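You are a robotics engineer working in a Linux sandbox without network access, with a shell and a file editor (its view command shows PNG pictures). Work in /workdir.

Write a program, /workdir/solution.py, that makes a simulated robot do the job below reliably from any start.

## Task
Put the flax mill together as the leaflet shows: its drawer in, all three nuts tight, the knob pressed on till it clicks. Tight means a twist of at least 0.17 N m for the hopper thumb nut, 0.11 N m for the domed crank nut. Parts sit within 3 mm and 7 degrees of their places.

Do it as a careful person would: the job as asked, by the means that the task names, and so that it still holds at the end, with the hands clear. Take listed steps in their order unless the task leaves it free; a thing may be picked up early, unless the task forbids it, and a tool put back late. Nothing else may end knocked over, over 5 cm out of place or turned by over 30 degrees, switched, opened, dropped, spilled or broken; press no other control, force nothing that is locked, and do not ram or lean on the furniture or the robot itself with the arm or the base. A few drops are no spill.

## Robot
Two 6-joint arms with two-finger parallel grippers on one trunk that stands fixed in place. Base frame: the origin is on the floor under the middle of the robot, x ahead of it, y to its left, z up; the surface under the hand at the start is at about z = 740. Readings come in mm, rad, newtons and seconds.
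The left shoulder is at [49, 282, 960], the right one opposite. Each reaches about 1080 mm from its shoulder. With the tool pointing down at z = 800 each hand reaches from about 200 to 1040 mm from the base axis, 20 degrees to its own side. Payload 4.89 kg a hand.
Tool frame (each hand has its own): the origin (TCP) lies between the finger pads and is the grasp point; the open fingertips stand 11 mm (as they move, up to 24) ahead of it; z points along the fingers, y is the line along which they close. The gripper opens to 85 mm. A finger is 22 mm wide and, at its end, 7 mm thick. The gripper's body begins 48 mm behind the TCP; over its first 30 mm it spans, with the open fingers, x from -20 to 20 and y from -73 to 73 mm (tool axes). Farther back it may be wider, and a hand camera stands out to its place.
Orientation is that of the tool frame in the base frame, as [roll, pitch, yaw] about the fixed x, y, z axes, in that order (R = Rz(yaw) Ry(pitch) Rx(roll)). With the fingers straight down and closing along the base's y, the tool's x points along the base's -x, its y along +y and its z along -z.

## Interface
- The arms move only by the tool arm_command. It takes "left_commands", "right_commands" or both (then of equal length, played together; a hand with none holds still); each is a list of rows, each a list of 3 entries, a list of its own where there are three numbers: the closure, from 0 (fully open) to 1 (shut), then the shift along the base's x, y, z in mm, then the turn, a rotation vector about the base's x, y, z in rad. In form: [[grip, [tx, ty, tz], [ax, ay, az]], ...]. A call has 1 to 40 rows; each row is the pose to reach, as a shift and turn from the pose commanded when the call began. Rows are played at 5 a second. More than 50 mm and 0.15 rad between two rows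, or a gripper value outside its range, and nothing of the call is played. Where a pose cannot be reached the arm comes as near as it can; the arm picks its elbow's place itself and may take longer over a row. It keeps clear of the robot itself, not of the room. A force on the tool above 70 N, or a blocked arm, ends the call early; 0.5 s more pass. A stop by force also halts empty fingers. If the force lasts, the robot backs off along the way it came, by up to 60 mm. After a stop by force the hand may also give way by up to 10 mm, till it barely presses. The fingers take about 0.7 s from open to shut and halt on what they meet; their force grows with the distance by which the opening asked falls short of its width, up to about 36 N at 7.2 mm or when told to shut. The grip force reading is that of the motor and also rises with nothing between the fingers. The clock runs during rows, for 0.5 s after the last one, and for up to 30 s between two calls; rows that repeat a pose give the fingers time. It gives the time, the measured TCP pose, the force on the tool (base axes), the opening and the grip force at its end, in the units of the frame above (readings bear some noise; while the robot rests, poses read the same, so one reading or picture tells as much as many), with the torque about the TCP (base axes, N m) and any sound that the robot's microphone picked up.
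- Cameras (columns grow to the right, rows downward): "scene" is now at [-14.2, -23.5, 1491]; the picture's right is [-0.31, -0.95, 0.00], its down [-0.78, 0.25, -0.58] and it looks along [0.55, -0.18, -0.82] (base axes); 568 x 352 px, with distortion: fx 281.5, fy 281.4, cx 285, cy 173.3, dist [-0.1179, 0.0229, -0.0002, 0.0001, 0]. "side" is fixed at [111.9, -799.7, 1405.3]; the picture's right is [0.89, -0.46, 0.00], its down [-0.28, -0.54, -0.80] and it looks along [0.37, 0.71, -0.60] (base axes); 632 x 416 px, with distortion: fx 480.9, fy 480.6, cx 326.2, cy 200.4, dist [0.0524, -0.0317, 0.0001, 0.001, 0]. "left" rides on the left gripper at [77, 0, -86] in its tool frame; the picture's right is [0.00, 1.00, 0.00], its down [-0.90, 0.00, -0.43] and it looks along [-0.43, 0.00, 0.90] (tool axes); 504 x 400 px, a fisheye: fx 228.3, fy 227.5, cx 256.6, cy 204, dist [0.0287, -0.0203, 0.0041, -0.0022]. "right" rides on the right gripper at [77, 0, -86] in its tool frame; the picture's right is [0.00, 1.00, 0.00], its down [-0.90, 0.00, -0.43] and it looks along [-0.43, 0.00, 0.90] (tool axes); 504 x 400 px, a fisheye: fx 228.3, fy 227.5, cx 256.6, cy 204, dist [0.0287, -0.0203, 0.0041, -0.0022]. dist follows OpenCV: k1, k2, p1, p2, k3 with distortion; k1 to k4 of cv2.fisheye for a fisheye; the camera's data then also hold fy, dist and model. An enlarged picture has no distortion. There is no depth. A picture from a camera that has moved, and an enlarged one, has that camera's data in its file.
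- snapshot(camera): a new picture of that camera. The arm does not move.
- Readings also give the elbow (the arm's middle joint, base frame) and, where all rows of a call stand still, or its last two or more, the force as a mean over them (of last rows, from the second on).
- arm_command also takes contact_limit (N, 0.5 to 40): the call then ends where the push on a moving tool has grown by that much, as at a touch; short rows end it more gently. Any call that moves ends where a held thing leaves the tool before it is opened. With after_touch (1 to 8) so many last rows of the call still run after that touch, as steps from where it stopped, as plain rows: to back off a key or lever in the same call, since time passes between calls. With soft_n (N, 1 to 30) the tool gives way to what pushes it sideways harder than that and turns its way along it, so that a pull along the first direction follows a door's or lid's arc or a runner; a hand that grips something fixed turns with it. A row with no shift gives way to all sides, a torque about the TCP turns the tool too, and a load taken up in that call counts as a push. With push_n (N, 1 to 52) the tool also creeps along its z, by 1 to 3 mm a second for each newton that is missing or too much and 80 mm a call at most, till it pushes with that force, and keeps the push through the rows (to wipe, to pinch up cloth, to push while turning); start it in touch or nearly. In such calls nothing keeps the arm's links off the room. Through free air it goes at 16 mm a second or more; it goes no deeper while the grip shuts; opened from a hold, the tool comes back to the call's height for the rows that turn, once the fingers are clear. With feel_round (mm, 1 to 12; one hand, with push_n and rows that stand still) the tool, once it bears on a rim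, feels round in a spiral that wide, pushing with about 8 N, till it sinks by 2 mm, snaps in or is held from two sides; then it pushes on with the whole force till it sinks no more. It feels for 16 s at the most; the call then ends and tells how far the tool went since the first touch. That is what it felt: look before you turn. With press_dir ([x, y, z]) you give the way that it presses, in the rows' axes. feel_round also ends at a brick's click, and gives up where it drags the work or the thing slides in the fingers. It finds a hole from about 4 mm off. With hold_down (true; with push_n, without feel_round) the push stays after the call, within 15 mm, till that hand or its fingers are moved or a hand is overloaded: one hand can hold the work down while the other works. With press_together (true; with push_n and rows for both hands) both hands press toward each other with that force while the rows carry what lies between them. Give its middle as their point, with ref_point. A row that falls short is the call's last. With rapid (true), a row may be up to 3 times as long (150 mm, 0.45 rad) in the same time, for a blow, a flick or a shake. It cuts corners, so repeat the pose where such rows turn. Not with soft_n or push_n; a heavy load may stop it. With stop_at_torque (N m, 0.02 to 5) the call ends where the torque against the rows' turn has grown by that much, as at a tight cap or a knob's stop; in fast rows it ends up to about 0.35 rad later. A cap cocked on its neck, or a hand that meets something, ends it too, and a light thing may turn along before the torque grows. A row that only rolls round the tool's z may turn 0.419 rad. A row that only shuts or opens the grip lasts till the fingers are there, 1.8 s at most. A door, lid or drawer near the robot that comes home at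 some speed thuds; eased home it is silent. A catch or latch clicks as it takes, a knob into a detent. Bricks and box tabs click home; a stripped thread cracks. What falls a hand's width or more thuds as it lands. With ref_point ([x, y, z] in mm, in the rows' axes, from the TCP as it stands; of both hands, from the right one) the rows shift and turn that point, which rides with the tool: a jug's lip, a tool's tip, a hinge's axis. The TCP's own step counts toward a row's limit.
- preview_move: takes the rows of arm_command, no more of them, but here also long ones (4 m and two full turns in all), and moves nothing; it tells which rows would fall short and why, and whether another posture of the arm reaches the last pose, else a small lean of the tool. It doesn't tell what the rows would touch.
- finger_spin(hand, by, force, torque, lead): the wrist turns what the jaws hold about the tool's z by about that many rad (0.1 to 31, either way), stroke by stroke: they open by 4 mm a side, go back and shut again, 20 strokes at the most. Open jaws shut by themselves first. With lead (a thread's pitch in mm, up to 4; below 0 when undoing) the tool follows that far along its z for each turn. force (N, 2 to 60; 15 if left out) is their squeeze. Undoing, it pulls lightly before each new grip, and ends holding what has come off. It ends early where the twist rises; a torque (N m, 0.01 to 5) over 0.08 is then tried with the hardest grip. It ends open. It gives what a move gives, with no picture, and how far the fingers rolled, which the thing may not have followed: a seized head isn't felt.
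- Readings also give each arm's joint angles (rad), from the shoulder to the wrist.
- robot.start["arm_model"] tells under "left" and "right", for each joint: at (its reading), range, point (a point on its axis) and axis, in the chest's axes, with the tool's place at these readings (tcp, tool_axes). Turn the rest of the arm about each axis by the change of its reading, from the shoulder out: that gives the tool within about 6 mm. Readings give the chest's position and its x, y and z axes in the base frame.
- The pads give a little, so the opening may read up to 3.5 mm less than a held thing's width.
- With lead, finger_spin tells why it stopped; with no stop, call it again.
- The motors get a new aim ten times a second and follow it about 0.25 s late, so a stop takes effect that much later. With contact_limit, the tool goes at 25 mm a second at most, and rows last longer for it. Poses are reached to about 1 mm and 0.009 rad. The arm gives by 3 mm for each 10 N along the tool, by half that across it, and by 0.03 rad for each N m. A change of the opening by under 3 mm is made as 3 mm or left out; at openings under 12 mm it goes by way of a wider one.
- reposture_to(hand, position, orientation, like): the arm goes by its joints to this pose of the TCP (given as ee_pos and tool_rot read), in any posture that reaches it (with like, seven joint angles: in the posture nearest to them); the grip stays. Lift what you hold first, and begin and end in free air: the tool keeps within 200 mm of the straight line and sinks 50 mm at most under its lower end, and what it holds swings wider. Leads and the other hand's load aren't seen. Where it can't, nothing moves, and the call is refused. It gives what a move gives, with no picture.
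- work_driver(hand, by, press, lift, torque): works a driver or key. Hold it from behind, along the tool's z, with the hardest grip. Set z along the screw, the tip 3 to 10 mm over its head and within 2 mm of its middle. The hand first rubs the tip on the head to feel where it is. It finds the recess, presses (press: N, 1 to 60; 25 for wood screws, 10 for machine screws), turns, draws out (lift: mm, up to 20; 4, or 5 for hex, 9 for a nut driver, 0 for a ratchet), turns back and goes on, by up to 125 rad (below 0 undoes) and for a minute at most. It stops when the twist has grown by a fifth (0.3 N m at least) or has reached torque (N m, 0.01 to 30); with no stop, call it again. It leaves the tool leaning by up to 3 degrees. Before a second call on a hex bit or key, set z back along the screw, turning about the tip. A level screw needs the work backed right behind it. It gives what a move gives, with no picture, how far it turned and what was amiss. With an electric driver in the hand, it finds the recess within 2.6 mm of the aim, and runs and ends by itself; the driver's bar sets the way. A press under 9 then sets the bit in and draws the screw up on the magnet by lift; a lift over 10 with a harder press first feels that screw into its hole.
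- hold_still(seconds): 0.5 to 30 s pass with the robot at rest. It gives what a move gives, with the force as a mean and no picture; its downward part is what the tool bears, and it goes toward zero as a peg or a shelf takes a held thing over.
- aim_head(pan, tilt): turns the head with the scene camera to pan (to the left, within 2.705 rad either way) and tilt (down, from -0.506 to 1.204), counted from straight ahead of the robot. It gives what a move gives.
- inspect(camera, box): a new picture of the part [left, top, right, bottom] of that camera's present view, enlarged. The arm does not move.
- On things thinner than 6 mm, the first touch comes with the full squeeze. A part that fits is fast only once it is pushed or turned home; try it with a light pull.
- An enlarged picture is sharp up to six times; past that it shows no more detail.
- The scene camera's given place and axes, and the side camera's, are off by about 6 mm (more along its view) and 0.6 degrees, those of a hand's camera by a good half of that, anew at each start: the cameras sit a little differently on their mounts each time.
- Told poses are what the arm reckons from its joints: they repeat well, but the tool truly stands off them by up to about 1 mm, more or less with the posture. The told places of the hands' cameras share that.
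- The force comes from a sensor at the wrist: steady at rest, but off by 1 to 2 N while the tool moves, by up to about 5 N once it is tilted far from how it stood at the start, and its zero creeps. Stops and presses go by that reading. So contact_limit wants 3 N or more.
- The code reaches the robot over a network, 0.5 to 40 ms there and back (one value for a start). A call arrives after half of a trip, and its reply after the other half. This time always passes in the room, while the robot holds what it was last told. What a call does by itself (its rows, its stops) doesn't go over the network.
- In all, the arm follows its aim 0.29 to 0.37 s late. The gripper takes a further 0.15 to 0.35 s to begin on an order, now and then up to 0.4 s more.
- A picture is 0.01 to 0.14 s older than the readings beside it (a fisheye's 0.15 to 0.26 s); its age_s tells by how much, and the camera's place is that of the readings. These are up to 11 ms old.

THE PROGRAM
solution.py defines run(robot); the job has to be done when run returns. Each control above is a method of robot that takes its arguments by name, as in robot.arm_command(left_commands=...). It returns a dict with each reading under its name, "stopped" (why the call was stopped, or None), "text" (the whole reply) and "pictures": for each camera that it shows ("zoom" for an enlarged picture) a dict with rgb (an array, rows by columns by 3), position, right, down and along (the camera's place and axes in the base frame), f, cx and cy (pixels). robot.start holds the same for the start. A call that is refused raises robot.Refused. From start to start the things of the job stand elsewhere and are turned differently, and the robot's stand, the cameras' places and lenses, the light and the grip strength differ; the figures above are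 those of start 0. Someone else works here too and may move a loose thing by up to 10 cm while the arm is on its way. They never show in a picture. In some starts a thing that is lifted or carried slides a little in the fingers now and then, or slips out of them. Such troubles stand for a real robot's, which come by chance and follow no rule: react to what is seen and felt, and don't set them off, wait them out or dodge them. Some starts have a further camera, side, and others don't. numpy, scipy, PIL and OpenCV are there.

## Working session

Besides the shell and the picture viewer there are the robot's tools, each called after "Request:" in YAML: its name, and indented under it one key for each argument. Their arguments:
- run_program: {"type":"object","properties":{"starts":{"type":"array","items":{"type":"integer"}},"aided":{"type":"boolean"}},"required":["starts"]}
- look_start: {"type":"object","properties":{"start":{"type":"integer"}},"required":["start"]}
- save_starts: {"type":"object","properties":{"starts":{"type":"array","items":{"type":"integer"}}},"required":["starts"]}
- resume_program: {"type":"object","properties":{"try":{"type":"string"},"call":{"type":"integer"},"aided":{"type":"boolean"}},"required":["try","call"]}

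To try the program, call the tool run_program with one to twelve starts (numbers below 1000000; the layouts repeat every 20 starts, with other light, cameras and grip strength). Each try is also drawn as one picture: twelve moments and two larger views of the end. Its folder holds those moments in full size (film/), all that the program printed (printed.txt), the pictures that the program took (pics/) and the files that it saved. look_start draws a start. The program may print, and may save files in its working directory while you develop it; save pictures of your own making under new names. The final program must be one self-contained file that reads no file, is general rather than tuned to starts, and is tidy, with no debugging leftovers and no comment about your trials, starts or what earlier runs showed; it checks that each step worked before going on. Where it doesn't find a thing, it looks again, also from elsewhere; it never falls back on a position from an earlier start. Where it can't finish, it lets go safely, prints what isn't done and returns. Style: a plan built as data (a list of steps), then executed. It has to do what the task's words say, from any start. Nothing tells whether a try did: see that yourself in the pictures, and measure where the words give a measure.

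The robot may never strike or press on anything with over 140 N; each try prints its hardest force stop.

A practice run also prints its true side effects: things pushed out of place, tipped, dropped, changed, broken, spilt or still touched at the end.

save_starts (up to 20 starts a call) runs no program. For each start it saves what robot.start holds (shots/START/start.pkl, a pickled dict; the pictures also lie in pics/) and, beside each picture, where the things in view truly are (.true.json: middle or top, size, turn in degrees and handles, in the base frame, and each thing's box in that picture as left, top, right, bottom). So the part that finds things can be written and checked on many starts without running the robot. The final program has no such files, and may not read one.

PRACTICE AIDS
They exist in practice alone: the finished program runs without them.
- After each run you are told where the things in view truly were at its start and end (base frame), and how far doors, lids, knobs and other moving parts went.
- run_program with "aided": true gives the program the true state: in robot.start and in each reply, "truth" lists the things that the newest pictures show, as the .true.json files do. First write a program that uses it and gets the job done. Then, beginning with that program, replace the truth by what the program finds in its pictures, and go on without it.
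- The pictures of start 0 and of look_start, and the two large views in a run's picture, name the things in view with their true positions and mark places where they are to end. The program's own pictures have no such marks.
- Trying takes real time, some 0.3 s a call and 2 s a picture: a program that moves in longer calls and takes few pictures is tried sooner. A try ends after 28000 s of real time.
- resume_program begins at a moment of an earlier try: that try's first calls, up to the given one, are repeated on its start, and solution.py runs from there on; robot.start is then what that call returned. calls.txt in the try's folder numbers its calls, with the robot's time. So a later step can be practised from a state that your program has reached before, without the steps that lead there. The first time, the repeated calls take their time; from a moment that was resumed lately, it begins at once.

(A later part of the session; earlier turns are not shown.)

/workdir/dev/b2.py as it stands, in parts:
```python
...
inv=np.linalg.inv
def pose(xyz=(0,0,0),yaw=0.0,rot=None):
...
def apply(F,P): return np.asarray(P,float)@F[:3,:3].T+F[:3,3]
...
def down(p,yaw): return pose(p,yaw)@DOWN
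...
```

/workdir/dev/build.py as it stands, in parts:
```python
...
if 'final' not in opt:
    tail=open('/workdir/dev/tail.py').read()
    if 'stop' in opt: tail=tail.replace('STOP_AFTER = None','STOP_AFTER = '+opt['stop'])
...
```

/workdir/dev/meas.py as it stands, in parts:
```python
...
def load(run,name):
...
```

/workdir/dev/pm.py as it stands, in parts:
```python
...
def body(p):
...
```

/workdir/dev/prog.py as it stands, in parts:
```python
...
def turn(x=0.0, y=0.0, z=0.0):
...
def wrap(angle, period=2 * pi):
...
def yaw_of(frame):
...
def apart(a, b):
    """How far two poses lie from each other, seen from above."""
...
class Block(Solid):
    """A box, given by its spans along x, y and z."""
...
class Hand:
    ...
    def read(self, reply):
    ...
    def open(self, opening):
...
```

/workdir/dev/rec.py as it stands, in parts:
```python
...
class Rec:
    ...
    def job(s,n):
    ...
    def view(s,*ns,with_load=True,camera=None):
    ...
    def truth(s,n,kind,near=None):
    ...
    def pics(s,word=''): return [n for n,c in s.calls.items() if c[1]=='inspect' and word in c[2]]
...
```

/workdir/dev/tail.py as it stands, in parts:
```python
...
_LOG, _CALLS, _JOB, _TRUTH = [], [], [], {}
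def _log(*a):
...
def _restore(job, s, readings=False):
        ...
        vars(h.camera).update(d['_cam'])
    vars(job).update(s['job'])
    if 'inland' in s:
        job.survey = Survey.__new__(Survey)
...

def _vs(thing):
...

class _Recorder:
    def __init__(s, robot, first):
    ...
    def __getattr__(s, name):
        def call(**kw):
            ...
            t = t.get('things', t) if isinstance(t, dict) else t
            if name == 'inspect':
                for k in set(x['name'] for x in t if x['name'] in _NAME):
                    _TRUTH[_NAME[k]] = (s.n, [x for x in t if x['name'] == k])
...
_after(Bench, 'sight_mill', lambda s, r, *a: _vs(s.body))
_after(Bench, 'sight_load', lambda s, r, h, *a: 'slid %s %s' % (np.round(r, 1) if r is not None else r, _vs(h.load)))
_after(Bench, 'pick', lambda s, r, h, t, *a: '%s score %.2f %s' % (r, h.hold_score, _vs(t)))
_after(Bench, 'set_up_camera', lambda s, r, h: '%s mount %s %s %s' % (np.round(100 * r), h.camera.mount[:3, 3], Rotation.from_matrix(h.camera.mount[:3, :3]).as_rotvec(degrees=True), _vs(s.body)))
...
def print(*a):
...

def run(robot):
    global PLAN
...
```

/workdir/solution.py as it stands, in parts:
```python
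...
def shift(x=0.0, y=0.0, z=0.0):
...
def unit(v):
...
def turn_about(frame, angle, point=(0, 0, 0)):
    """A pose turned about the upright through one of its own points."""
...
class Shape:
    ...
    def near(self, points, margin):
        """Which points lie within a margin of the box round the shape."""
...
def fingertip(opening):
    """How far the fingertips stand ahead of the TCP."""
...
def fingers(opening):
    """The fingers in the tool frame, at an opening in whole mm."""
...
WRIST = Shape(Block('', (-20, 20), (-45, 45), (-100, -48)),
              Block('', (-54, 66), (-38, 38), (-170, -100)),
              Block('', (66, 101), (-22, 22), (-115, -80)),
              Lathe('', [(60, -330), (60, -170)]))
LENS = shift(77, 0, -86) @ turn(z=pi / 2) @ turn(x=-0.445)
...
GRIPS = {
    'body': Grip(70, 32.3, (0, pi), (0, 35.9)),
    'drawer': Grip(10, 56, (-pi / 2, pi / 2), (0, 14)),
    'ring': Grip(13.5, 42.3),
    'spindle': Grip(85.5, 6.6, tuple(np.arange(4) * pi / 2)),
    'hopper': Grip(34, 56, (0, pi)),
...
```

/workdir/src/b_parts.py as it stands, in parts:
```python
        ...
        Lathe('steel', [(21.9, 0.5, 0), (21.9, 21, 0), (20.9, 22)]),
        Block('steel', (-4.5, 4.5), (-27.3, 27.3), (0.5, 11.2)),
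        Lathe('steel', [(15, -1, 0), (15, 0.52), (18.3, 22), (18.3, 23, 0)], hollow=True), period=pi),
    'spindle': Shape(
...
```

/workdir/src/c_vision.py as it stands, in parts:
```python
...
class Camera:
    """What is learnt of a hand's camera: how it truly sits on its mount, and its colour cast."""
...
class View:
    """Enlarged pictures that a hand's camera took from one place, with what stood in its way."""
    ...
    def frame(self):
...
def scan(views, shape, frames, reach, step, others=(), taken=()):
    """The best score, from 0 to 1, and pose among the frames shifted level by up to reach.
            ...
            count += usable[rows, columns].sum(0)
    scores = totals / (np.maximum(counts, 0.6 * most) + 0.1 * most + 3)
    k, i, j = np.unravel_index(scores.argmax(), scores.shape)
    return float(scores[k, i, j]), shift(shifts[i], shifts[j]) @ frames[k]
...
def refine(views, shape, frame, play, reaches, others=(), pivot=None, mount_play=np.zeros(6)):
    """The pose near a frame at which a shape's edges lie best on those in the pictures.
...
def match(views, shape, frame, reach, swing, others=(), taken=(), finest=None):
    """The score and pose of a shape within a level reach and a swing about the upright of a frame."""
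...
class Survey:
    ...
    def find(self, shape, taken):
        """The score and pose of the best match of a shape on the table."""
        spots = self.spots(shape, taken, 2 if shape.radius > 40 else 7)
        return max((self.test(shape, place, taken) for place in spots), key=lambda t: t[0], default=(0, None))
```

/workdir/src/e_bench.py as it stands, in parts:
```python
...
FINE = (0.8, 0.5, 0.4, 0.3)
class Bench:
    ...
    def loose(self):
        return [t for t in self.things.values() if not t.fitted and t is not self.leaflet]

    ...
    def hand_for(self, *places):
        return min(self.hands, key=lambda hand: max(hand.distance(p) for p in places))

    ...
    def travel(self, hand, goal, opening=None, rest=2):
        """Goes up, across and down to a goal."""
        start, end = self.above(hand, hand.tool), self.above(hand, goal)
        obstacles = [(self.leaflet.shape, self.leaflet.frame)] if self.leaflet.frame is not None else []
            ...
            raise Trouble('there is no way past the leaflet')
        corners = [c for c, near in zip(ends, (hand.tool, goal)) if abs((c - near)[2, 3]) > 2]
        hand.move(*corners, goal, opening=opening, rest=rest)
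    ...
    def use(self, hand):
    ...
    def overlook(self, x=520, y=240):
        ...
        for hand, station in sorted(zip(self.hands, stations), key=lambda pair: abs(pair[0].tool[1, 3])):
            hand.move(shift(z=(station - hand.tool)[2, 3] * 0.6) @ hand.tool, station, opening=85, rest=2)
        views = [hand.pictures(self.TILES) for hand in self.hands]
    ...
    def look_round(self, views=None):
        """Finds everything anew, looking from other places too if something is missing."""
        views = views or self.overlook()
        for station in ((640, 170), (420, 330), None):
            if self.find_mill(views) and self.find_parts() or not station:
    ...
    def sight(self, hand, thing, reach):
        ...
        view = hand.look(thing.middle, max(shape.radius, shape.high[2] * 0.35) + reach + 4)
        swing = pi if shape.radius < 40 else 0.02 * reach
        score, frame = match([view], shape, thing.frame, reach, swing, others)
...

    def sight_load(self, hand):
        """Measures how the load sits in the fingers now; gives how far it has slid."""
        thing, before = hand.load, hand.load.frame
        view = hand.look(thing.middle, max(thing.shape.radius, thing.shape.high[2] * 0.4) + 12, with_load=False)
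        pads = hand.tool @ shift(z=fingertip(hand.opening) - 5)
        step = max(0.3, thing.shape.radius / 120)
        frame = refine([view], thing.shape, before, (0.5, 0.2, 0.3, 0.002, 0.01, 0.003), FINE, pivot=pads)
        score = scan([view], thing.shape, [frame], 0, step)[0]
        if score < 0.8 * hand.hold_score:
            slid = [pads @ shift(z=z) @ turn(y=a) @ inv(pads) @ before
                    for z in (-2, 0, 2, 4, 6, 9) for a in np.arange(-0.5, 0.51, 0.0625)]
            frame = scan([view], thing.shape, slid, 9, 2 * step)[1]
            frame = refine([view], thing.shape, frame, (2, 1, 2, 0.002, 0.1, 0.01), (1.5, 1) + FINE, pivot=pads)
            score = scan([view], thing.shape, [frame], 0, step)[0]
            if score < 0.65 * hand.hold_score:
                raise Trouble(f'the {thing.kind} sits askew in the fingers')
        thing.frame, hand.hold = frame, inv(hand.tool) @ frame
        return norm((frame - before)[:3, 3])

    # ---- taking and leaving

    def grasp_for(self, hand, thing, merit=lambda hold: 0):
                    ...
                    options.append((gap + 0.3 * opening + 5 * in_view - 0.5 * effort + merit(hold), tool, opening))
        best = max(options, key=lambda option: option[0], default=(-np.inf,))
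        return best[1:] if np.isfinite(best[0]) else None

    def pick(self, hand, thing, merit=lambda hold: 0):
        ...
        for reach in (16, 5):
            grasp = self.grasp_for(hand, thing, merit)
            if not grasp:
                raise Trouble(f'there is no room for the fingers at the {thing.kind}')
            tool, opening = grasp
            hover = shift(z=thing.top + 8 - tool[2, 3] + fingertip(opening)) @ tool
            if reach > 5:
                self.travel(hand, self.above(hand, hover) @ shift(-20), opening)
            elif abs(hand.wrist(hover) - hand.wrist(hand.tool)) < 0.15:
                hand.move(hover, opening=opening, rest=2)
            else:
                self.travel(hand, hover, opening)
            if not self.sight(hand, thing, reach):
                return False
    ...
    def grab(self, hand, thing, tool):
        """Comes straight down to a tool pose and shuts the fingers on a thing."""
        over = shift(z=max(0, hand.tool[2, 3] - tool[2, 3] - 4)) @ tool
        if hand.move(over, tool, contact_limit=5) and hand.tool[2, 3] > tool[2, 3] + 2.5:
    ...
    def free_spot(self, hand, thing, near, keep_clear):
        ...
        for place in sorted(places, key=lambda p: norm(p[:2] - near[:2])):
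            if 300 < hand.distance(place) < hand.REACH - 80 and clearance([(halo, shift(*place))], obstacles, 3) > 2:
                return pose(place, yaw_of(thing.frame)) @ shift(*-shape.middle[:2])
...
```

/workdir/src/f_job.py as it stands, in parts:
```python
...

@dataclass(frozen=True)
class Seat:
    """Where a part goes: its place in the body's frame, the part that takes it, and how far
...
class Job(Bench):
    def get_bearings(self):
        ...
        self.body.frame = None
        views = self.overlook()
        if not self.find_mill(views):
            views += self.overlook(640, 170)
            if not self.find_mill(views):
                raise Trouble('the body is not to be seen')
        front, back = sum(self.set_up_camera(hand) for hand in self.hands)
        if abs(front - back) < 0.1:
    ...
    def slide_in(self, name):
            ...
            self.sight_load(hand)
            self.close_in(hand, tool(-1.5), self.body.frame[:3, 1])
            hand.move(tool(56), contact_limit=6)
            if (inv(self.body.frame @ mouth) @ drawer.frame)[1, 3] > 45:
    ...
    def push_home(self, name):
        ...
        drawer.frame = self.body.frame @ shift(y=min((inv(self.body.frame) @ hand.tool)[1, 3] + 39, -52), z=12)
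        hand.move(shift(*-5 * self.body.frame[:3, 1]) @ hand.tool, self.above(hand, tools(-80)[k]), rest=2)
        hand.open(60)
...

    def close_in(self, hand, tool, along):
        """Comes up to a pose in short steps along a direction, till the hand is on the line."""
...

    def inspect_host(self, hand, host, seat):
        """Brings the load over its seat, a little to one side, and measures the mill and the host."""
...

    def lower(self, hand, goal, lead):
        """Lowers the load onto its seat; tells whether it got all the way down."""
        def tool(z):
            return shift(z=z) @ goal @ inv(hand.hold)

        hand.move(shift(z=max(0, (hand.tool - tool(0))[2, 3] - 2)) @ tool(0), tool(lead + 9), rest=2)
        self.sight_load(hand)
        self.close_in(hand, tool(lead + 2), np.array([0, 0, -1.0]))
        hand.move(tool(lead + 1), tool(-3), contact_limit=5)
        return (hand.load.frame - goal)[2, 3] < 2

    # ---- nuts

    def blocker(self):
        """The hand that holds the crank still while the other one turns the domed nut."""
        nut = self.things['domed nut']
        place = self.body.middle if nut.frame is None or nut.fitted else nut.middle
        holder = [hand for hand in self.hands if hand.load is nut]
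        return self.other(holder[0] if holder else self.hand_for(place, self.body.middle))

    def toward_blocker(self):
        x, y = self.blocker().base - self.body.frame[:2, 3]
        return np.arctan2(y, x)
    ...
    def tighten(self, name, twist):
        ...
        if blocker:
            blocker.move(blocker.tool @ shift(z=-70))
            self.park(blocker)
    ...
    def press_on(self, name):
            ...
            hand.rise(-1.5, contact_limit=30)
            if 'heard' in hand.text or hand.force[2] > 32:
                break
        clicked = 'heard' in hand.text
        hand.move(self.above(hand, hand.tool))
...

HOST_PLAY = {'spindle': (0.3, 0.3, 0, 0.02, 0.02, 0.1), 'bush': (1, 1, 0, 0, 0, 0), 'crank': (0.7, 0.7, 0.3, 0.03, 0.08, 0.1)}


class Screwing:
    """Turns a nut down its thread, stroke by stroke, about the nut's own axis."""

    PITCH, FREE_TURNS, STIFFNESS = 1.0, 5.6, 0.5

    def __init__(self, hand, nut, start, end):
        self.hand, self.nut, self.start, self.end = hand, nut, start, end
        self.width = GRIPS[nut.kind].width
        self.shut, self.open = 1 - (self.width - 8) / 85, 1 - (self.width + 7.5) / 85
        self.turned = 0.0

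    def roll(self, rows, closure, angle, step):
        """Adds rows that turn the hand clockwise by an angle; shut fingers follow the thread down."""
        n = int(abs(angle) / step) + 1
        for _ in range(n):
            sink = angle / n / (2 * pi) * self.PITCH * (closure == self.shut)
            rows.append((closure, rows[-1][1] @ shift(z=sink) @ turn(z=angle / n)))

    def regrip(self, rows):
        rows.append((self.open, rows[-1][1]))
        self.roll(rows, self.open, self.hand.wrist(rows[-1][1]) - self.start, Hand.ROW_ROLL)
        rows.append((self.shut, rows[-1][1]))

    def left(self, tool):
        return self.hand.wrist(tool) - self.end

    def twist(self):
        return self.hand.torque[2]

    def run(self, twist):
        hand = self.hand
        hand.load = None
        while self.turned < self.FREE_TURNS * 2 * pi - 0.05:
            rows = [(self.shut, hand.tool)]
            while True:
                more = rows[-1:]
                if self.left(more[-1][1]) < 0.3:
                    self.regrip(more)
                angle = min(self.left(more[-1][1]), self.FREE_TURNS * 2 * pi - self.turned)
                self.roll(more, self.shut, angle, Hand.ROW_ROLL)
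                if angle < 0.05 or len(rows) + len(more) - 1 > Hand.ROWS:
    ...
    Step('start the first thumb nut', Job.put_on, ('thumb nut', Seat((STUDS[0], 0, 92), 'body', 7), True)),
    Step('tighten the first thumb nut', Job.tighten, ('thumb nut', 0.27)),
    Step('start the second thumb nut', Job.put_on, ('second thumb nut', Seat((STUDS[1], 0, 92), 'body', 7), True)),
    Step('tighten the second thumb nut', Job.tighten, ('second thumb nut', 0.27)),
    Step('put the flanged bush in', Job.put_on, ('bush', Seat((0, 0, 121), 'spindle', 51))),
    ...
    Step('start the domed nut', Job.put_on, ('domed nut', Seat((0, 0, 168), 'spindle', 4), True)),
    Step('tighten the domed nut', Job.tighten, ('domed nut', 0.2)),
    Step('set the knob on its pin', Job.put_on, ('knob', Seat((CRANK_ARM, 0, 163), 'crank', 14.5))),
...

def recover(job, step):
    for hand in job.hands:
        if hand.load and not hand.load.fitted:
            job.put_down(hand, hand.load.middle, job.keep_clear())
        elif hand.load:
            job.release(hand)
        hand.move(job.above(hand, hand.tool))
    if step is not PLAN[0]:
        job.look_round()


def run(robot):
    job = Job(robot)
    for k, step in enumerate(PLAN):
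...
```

```bash
cd /workdir && python3 - <<'EOF'
import re
def sub(f,a,b,n=1):
    s=open(f).read(); assert a in s,(f,a); open(f,'w').write(s.replace(a,b,n))
sub('src/b_parts.py',"""        Block('steel', (-4.5, 4.5), (-27.3, 27.3), (0.5, 11.2)),
""","""        *[Block('steel', (-4.5, 4.5), (20, 27.3), (0.5, 11.2), turn(z=yaw)) for yaw in (0, pi)],
""")
sub('src/c_vision.py',"""    scores = totals / (np.maximum(counts, 0.6 * most) + 0.1 * most + 3)
""","""    scores = totals / (np.maximum((counts + counts.mean(0)) / 2, 0.6 * most) + 0.1 * most + 3)
""")
EOF
cd dev && cat > v4.py <<'EOF'
from rec import *
for run in ['018_start1','018_start3','018_start5']:
    R=Rec(run)
    for n in R.pics('pick'):
        v=R.view(n,with_load=False)
        for k in ('ring',):
            t=v.job.things[k]; F=R.truth(n,k)
            if F is None or apart(F,v.hand.tool)>30: continue
            out=[]
            for a in np.arange(0,pi,pi/12):
                out.append(match([v],t.shape,F@turn(z=a),1.5,0.1)[0])
            s,G=match([v],t.shape,F,5,pi)
            print(run,n,np.round(np.array(out)*100).astype(int),'err %.1f'%np.degrees(wrap(yaw_of(G)-yaw_of(F),pi)))
EOF
python3 v4.py
```

```text
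018_start1 69 [46 43 41 41 41 40 40 40 40 41 41 42] err 1.0
018_start1 71 [43 41 41 42 40 41 40 40 38 39 40 40] err 0.4
018_start1 74 [42 41 40 38 39 38 38 39 42 42 41 40] err 1.3
018_start1 117 [48 43 41 40 41 41 41 40 41 41 41 41] err 1.0
018_start1 119 [49 44 44 43 43 43 43 43 43 41 42 45] err -0.3
018_start1 122 [49 45 43 42 42 42 42 43 45 48 48 48] err -28.4
018_start3 72 [43 40 40 38 37 38 38 37 37 38 39 40] err 0.8
018_start3 74 [48 46 44 44 44 43 44 43 42 41 42 44] err 0.0
018_start3 77 [47 45 44 42 43 42 42 42 43 47 47 47] err 19.7
018_start5 79 [45 42 39 38 39 38 40 38 38 39 40 41] err 1.9
018_start5 95 [47 43 40 40 40 38 39 39 40 40 41 41] err -0.6
018_start5 111 [45 41 40 41 39 39 39 39 41 40 41 41] err 0.1
```

```bash
cd /workdir && cat > src/d_hand.py <<'EOF'


# ---------------------------------------------------------------- a hand

class Trouble(Exception):
    """Something went wrong that another attempt may mend."""


def rotation_between(start, end):
    return Rotation.from_matrix(end[:3, :3] @ start[:3, :3].T).as_rotvec()


def between(start, end, share):
    rot = turn(*share * rotation_between(start, end)) @ start
    return pose(start[:3, 3] + share * (end - start)[:3, 3], rot=rot[:3, :3])


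def closure_for(opening):
    return 1 - np.clip(opening, 0, 85) / 85


class Hand:
    """One arm. Its tool is the pose that it reads, its aim the pose that it was last told."""

    ROW_SHIFT, ROW_TURN, ROW_ROLL, ROWS = 48.0, 0.145, 0.41, 40
    WRIST_RANGE, WRIST_OFFSET, NEAREST, REACH = 2.95, 134.0, 290.0, 860.0

    def __init__(self, robot, side):
        self.robot, self.side, self.sign = robot, side, 1 if side == 'left' else -1
        self.base = np.array(robot.start['arm_model'][side]['point'][0][:2], float)
        self.lens = robot.start['pictures'][side]
        self.camera = Camera()
        self.load, self.hold, self.hold_score, self.closure = None, None, 0.0, 0.0
        self.read(robot.start)
        self.aim = self.tool

    def read(self, reply):
        def reading(name):
            return np.array(reply[f'{self.side}_{name}'], float)

        self.tool = pose(reading('ee_pos'), rot=Rotation.from_euler('xyz', reading('tool_rot')).as_matrix())
        self.opening, self.force, self.torque = float(reading('opening')), reading('ft_force'), reading('torque')
        self.stopped, self.heard = reply['stopped'], reply.get('heard', '')

    def strain(self, place):
        """How far out the arm stands to work at a place; over REACH if that is too far or too near."""
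        distance = norm(place[:2] - self.base)
        return distance if distance > self.NEAREST else self.REACH + self.NEAREST - distance - 40

    def heading(self, tool):
        """The yaw of a hand at this place whose last joint stands in the middle of its range."""
        x, y = tool[:2, 3] - self.base
        return np.arctan2(y, x) + self.sign * np.arcsin(min(self.WRIST_OFFSET / np.hypot(x, y), 1))

    def wrist(self, tool):
        return wrap(yaw_of(tool) - self.heading(tool))

    def can_turn_to(self, tool):
        return abs(self.wrist(tool)) < self.WRIST_RANGE

    def bodies(self, tool, opening=None):
        """The (shape, pose) pairs of the hand at a pose, with its load unless an opening is given."""
        if opening is None and self.load:
            return self.bodies(tool, self.opening) + [(self.load.shape, tool @ self.hold)]
        return [(fingers(round(self.opening if opening is None else opening)), tool), (WRIST, tool)]

    def lowest(self, tool):
        return min(apply(frame, shape.points)[:, 2].min() for shape, frame in self.bodies(tool))

    def way(self, start, end):
        """Poses a row apart along a straight line, the wrist turning within its range."""
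        swing = self.wrist(end) - self.wrist(start) + wrap(self.heading(end) - self.heading(start))
        unswung = pose(end[:3, 3], rot=(turn(z=-swing) @ end)[:3, :3])
        angle = abs(swing) + norm(rotation_between(start, unswung))
        n = int(max(norm((end - start)[:3, 3]) / self.ROW_SHIFT, angle / self.ROW_TURN)) + 1
        return [turn_about(between(start, unswung, share), share * swing) for share in np.arange(1, n + 1) / n]

    def commands(self, rows):
        return {f'{self.side}_commands': [
            [float(closure), (tool - self.aim)[:3, 3].tolist(), rotation_between(self.aim, tool).tolist()]
            for closure, tool in rows]}

    def reaches(self, *poses):
        """Whether the arm could go through the poses; it does not move."""
        ways = [self.way(start, end) for start, end in zip([self.aim, *poses], poses)]
        rows = [(self.closure, tool) for way in ways for tool in way[::-4][::-1]]
        return 'short' not in self.robot.preview_move(**self.commands(rows))['text']

    def play(self, rows, **options):
        """Plays (closure, pose) rows until they end or are stopped; tells whether they were stopped."""
        for k in range(0, len(rows), self.ROWS):
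            batch = rows[k:k + self.ROWS]
            self.read(self.robot.arm_command(**self.commands(batch), **options))
            self.closure, goal = batch[-1]
            astray = self.stopped or 'push_n' in options or norm((goal - self.tool)[:3, 3]) > 4
            self.aim = between(goal, self.tool, 1 if astray else 0.3)
            if self.stopped:
                break
        if self.load:
            self.load.frame = self.tool @ self.hold
        return bool(self.stopped)

    def move(self, *poses, opening=None, rest=0, **options):
        """Goes through the poses; tells whether a limit among the options stopped the hand."""
        path = []
        for start, end in zip([self.aim, *poses], poses):
            path += path[-1:] * 2 + self.way(start, end)
        closure = self.closure if opening is None else closure_for(opening)
        stopped = self.play([(closure, tool) for tool in path + path[-1:] * rest], **options)
        if self.load and not self.grips(self.load.kind):
            lost, self.load = self.load, None
            raise Trouble(f'the {lost.kind} has left the fingers')
        missed = norm((poses[-1] - self.tool)[:3, 3]) > 4 or norm(rotation_between(self.tool, poses[-1])) > 0.05
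        if not options and (stopped or missed):
            raise Trouble(f'the {self.side} hand did not get there: {self.stopped or "out of reach"}')
        return stopped

    def rise(self, height, **options):
        return self.move(shift(z=height) @ self.aim, **options)

    def open(self, opening):
        self.load = None
        self.play([(closure_for(opening), self.aim)])

    def grips(self, kind):
        return -2.5 < self.opening - GRIPS[kind].width < 3.5

    def pictures(self, boxes, with_load=True):
        shots = [self.robot.inspect(camera=self.side, box=[int(b) for b in box])['pictures']['zoom'] for box in boxes]
        hiders = self.bodies(self.tool)
        return View(self.camera, shots, hiders[:1] + hiders[2:] * with_load)

    def look(self, centre, radius, with_load=True):
        """An enlarged view of what lies within a radius of a point."""
        x, y, z = apply(inv(self.tool @ LENS @ self.camera.mount), centre)
        f, size = self.lens['f'], np.array(self.lens['rgb'].shape[1::-1])
        half = np.clip(f * np.arctan(radius / norm([x, y, z])), 42, 150)
        pixel = f * np.arctan2(np.hypot(x, y), z) * unit(np.array([x, y])) + [self.lens['cx'], self.lens['cy']]
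        pixel = np.clip(pixel, half, size - half)
        return self.pictures([np.r_[pixel - half, pixel + half]], with_load)
EOF
python3 - <<'EOF'
def sub(f,a,b,n=1):
    s=open(f).read(); assert a in s,(f,a); open(f,'w').write(s.replace(a,b,n))
e='/workdir/src/e_bench.py'; f='/workdir/src/f_job.py'; c='/workdir/src/c_vision.py'
sub(e,"max(hand.distance(p) for p in places)","max(hand.strain(p) for p in places)")
sub(e,"if 300 < hand.distance(place) < hand.REACH - 80 and","if hand.strain(place) < hand.REACH - 80 and")
sub(e,"""        start, end = self.above(hand, hand.tool), self.above(hand, goal)""","""        start, end = self.above(hand, hand.aim), self.above(hand, goal)""")
sub(e,"zip(ends, (hand.tool, goal))","zip(ends, (hand.aim, goal))")
sub(e,"""            hand.move(shift(z=(station - hand.tool)[2, 3] * 0.6) @ hand.tool, station, opening=85, rest=2)""",
"""            lifted = shift(z=(station - hand.aim)[2, 3] * 0.6) @ hand.aim
            hand.move(lifted, station, opening=None if hand.load else 85, rest=2)""")
sub(e,"""        views = views or self.overlook()
        for station in ((640, 170), (420, 330), None):""","""        views = views or self.overlook() + self.overlook(660, 150)
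        for station in ((420, 330), (700, 330), None):""")
sub(f,"""        views = self.overlook()
        if not self.find_mill(views):
            views += self.overlook(640, 170)
            if not self.find_mill(views):
                raise Trouble('the body is not to be seen')
""","""        views = self.overlook() + self.overlook(660, 150)
        if not self.find_mill(views):
            raise Trouble('the body is not to be seen')
""")
sub(e,"""        return [t for t in self.things.values() if not t.fitted and t is not self.leaflet]""",
"""        held = [hand.load for hand in self.hands]
        return [t for t in self.things.values() if not t.fitted and t is not self.leaflet and t not in held]""")
sub(c,"2 if shape.radius > 40 else 7","2 if shape.radius > 40 else 12")
sub(e,"""        swing = pi if shape.radius < 40 else 0.02 * reach""","""        swing = pi if shape.radius < 40 and reach > 5 else max(0.02 * reach, 6 / shape.radius * (shape.radius < 40))""")
s=open(e).read()
a=s.index("    def sight_load("); b=s.index("    # ---- taking and leaving")
s=s[:a]+'''    def sight_load(self, hand):
        """Measures how the load sits in the fingers now; gives how far it has slid."""
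        thing, shape, before = hand.load, hand.load.shape, hand.load.frame
        view = hand.look(thing.middle, max(shape.radius, shape.high[2] * 0.4) + 12, with_load=False)
        pads = hand.tool @ shift(z=fingertip(hand.opening) - 5)
        step = max(0.3, shape.radius / 120)
        slides = [pads @ shift(z=z) @ turn(y=a) @ inv(pads) @ before
                  for z in (-2, 0, 2, 4, 6, 9) for a in np.arange(-0.5, 0.51, 0.0625)]
        kept = refine([view], shape, before, (0.5, 0.2, 0.3, 0.002, 0.01, 0.003), FINE, pivot=pads)
        slid = refine([view], shape, scan([view], shape, slides, 9, 2 * step)[1], (2, 1, 2, 0.002, 0.1, 0.01),
                      (1.5, 1) + FINE, pivot=pads)
        kept_score, slid_score = [scan([view], shape, [frame], 0, step)[0] for frame in (kept, slid)]
        if max(kept_score, slid_score) < 0.6 * hand.hold_score:
            raise Trouble(f'the {thing.kind} sits askew in the fingers')
        thing.frame = slid if slid_score > 1.25 * kept_score else kept
        hand.hold = inv(hand.tool) @ thing.frame
        return norm((thing.frame - before)[:3, 3]), 100 * kept_score, 100 * slid_score

'''+s[b:]
s=s.replace("""        best = max(options, key=lambda option: option[0], default=(-np.inf,))
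        return best[1:] if np.isfinite(best[0]) else None
""","""        for rating, tool, opening in sorted(options, key=lambda option: -option[0]):
            if np.isfinite(rating) and hand.reaches(self.above(hand, hand.aim), self.above(hand, tool), tool):
                return tool, opening
        raise Trouble(f'there is no room for the fingers at the {thing.kind}')
""")
s=s.replace("""            grasp = self.grasp_for(hand, thing, merit)
            if not grasp:
                raise Trouble(f'there is no room for the fingers at the {thing.kind}')
            tool, opening = grasp
""","""            tool, opening = self.grasp_for(hand, thing, merit)
""")
s=s.replace("""            if reach > 5:
                self.travel(hand, self.above(hand, hover) @ shift(-20), opening)
            elif abs(hand.wrist(hover) - hand.wrist(hand.tool)) < 0.15:
                hand.move(hover, opening=opening, rest=2)
            else:
                self.travel(hand, hover, opening)
""","""            self.travel(hand, self.above(hand, hover) @ shift(-20) if reach > 5 else hover, opening)
""")
s=s.replace("hand.tool[2, 3] - tool[2, 3] - 4","hand.aim[2, 3] - tool[2, 3] - 4")
open(e,'w').write(s)

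s=open(f).read()
s=s.replace("hand.distance(","hand.strain(")
s=s.replace("""        if not grasp:
            raise Trouble('there is no room for the fingers at the body')
""","").replace("""        if not grasp:
            raise Trouble(f'there is no room for the fingers at the {thing.kind}')
""","")
s=s.replace("self.above(hand, hand.tool)","self.above(hand, hand.aim)").replace("@ hand.tool, self.above","@ hand.aim, self.above").replace("job.above(hand, hand.tool)","job.above(hand, hand.aim)")
s=s.replace("blocker.move(blocker.tool @","blocker.move(blocker.aim @")
s=s.replace("""            self.close_in(hand, tool(-1.5), self.body.frame[:3, 1])
            hand.move(tool(56), contact_limit=6)""","""            hand.move(tool(-3), tool(56), contact_limit=6)""")
a=s.index("    def close_in("); b=s.index("    def inspect_host(")
s=s[:a]+s[b:]
a=s.index("    def lower("); b=s.index("    # ---- nuts")
s=s[:a]+'''    def lower(self, hand, goal, lead):
        """Lowers the load onto its seat; tells whether it got all the way down."""
        def tool(z, yaw=0.0):
            return shift(z=z) @ goal @ turn(z=yaw) @ inv(hand.hold)

        def height():
            return (hand.load.frame - goal)[2, 3]

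        hand.move(shift(z=max(0, (hand.aim - tool(0))[2, 3] - 2)) @ tool(0), tool(lead + 9), rest=2)
        self.sight_load(hand)
        hand.move(tool(lead + 3), tool(-3), contact_limit=5)
        for yaw in TWISTS.get(hand.load.kind, ()):
            if height() > 2:
                over = height() + 2
                hand.move(shift(z=2) @ hand.aim, tool(over, yaw))
                hand.move(tool(-3, yaw), contact_limit=5)
        if height() > 2:
            hand.move(hand.aim, rest=2, push_n=6, feel_round=3)
            hand.move(shift(z=-height() - 3) @ hand.aim, contact_limit=5)
        return height() < 2

'''+s[b:]
s=s.replace("HOST_PLAY = {","TWISTS = {'ring': (0.07, -0.07), 'crank': (0.25, -0.25, 0.5, -0.5)}\nHOST_PLAY = {")
s=s.replace("'heard' in hand.text or","hand.heard or").replace("clicked = 'heard' in hand.text","clicked = hand.heard")
a=s.index("class Screwing:"); b=s.index("@dataclass(frozen=True)\nclass Step:")
s=s[:a]+'''class Screwing:
    """Turns a nut down its thread, stroke by stroke, between two angles of the wrist."""

    PITCH, DEPTH, MOST_TURNS, GIVE = 1.0, 6.0, 10, 0.1

    def __init__(self, hand, nut, start, end):
        self.hand, self.nut, self.start, self.end = hand, nut, start, end
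        self.width = GRIPS[nut.kind].width
        self.shut, self.open = closure_for(self.width - 8), closure_for(self.width + 7.5)
        self.turns = 0.0

    def left(self, tool):
        return self.hand.wrist(tool) - self.end

    def roll(self, rows, closure, angle):
        """Adds rows that turn the hand clockwise by an angle; shut fingers follow the thread down."""
        n = int(abs(angle) / Hand.ROW_ROLL) + 1
        turns = angle / (2 * pi) * (closure != self.open)
        sink = turns * self.PITCH * ((self.nut.frame - rows[-1][1] @ self.hand.hold)[2, 3] < self.DEPTH)
        for _ in range(n):
            rows.append((closure, rows[-1][1] @ shift(z=sink / n) @ turn(z=angle / n)))
        self.turns += turns

    def regrip(self, rows):
        rows.append((self.open, rows[-1][1]))
        self.roll(rows, self.open, self.hand.wrist(rows[-1][1]) - self.start)
        rows.append((self.shut, rows[-1][1]))

    def catch_thread(self):
        """Makes the first stroke about the nut's axis, and then brings the hand onto that axis."""
        hand, axis = self.hand, self.hand.hold[:3, 3]
        hand.move(shift(z=-0.3) @ turn_about(hand.aim, -np.clip(self.left(hand.aim), 0, 2), axis), stop_at_torque=0.12)
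        hand.open(self.width + 7.5)
        hand.move(shift(*(apply(hand.aim, axis) - hand.aim[:3, 3])[:2]) @ hand.aim)

    def spin(self):
        """Makes a few quick strokes; tells whether the twist rose."""
        hand = self.hand
        rows = [(self.open, shift(*np.clip(self.GIVE * hand.force[:2], -1, 1)) @ hand.aim)]
        while len(rows) + 2 * (self.start - self.end) / Hand.ROW_ROLL + 4 < Hand.ROWS or len(rows) == 1:
            self.regrip(rows)
            self.roll(rows, self.shut, self.left(rows[-1][1]))
        return hand.play(rows, stop_at_torque=0.11)

    def pull_tight(self, twist):
        """Goes on in short steps, feeling the twist after each; tells whether the nut is tight."""
        hand, felt = self.hand, [0.0]
        while len(felt) < (30 if max(felt) > 0.1 else 9):
            rows = [(1.0, hand.aim)]
            if len(felt) == 1 or self.left(hand.aim) < 0.1:
                self.regrip(rows)
                del rows[0]
            self.roll(rows, 1.0, 0.05 if felt[-1] > twist - 0.08 else 0.1)
            hand.play(rows)
            felt.append(hand.torque[2])
            if sum(f > twist + 0.04 for f in felt) == 3:
                return True
        return False

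    def run(self, twist):
        self.catch_thread()
        while not (self.spin() and self.pull_tight(twist)):
            if self.turns > self.MOST_TURNS and not self.pull_tight(twist):
                raise Trouble(f'the {self.nut.kind} does not get tight')
        self.hand.open(self.width + 9)
        self.nut.frame = shift(z=-self.DEPTH) @ self.nut.frame


'''+s[b:]
s=s.replace("('thumb nut', 0.27)","('thumb nut', 0.17)").replace("('second thumb nut', 0.27)","('second thumb nut', 0.17)").replace("('domed nut', 0.2)","('domed nut', 0.11)")
a=s.index("def recover("); b=s.index("def run(robot)")
s=s[:a]+'''def recover(job, step):
    for hand in job.hands:
        if hand.load.fitted if hand.load else hand.opening > 3 and hand.closure > closure_for(hand.opening - 3):
            job.release(hand)
        hand.move(job.above(hand, hand.aim))
    if step is not PLAN[0]:
        job.look_round()
    for hand in job.hands:
        if hand.load:
            job.put_down(job.use(hand), job.body.middle, job.keep_clear())


'''+s[b:]
open(f,'w').write(s)

t='/workdir/dev/tail.py'
sub(t,"'slid %s %s' % (np.round(r, 1) if r is not None else r, _vs(h.load)))","'slid %s %s %s' % (np.round(r, 1) if r is not None else r, _vs(h.load), _truehold(h)))")
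sub(t,"'%s score %.2f %s' % (r, h.hold_score, _vs(t)))","'%s score %.2f %s %s' % (r, h.hold_score, _vs(t), _truehold(h)))")
sub(t,"class _Recorder:","""def _truehold(h):
    ts = h.load and _TRUTH.get(h.load.kind)
    if not ts:
        return ''
    t = min(ts[1], key=lambda t: norm(np.array(t['centre']) - h.tool[:3, 3]))
    return 'HOLD %s' % apply(inv(h.tool), t['centre'])


class _Recorder:""")
sub(t,"""            if name == 'inspect':
                _log(line, 'PIC'""","""            if name == 'preview_move':
                if 'short' in r['text']:
                    _log(line, r['text'][:150])
                return r
            if name == 'inspect':
                _log(line, 'PIC'""")
sub(t,"    vars(job).update(s['job'])\n    if 'inland'","    vars(job).update(s['job'])\n    if 'inland'")
EOF
grep -n "heard" -r runs/016_start3/solution.py dev/b2.py | head -3; cat > dev/x_fast.py <<'EOF'

def _quick(self, name, twist):
    hand = next(h for h in self.hands if h.load)
    self.release(hand)
PLAN = [Step(**dict(vars(s), action=_quick)) if s.action is Job.tighten else s for s in PLAN]
EOF
python3 dev/build.py stop=14 extra=x_fast.py && python3 -c "import solution"; python3 - <<'EOF'
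import sys; sys.path.insert(0,'/workdir/dev')
from rec import *
R=Rec('019_start1'); print([ (k,v) for k,v in R.calls[220][4].items() if not k.startswith(('left','right_'))][:9])
EOF
```

```text
[('stopped', 'stopped in row 3 (right hand): the held thing left the tool; the commanded pose is now the measured one'), ('clock', 427.6), ("right joints allow a turn about the tool's z of", [1.571, -4.538]), ('chest position', [0.1, -0.1, 960.0]), ('chest axes', [[1.0, 0.0, 0.0], [0.0, 1.0, -0.0001], [0.0, 0.0001, 1.0]]), ('head pan, tilt', [0.066, 0.977]), ('stopped in row 3 (right hand)', 'the held thing left the tool; the commanded pose is now the measured one'), ('truth', [{'name': 'mill body', 'centre': [406.0, 133.0, 789.0], 'size': [164.0, 104.0, 99.0], 'yaw': -18.0, 'tilt': 0, 'foot_top_z': [740.0, 839.0]}, {'name': 'burr ring', 'centre': [407.0, 133.0, 819.0], 'size': [42.0, 55.0, 22.0], 'yaw': 162.0, 'tilt': 0, 'foot_top_z': [808.0, 830.0]}, {'name': 'burr spindle', 'centre': [405.0, 134.0, 860.0], 'size': [27.0, 28.0, 104.0], 'yaw': -120.0, 'tilt': 2, 'foot_top_z': [808.0, 913.0]}, {'name': 'mill hopper', 'centre': [406.0, 134.0, 846.0], 'size': [156.0, 56.0, 52.0], 'yaw': -18.0, 'tilt': 0, 'foot_top_z': [820.0, 872.0]}, {'name': 'flanged bush', 'centre': [668.0, -143.0, 751.0], 'size': [21.0, 21.0, 21.0], 'yaw': -117.0, 'tilt': 0, 'foot_top_z': [740.0, 761.0]}, {'name': 'hopper cover', 'centre': [380.0, -94.0, 744.0], 'size': [56.0, 56.0, 9.0], 'yaw': 114.0, 'tilt': 0, 'foot_top_z': [740.0, 749.0]}, {'name': 'spacer collar', 'centre': [526.0, -264.0, 745.0], 'size': [26.0, 26.0, 11.0], 'yaw': -103.0, 'tilt': 0, 'foot_top_z': [740.0, 751.0]}, {'name': 'mill crank', 'centre': [549.0, -68.0, 752.0], 'size': [91.0, 20.0, 25.0], 'yaw': 175.0, 'tilt': 0, 'foot_top_z': [740.0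, 765.0]}, {'name': 'meal drawer', 'centre': [401.0, 114.0, 773.0], 'size': [68.0, 120.0, 43.0], 'yaw': -18.0, 'tilt': 0, 'foot_top_z': [752.0, 795.0]}, {'name': 'hopper thumb nut', 'centre': [344.0, 154.0, 833.0], 'size': [22.0, 22.0, 14.0], 'yaw': -74.0, 'tilt': 0, 'foot_top_z': [826.0, 840.0]}, {'name': 'hopper thumb nut', 'centre': [664.0, -97.0, 747.0], 'size': [22.0, 22.0, 14.0], 'yaw': 57.0, 'tilt': 0, 'foot_top_z': [740.0, 754.0]}, {'name': 'domed crank nut', 'centre': [420.0, -161.0, 749.0], 'size': [24.0, 24.0, 18.0], 'yaw': -130.0, 'tilt': 0, 'foot_top_z': [740.0, 758.0]}, {'name': 'crank knob', 'centre': [480.0, -143.0, 756.0], 'size': [28.0, 28.0, 33.0], 'yaw': 58.0, 'tilt': 0, 'foot_top_z': [740.0, 773.0]}, {'name': 'leaflet', 'centre': [842.0, 40.0, 873.0], 'size': [420.0, 193.0, 265.0], 'yaw': -88.0, 'tilt': 0, 'foot_top_z': [740.0, 1005.0]}]), ('pictures', {})]
```

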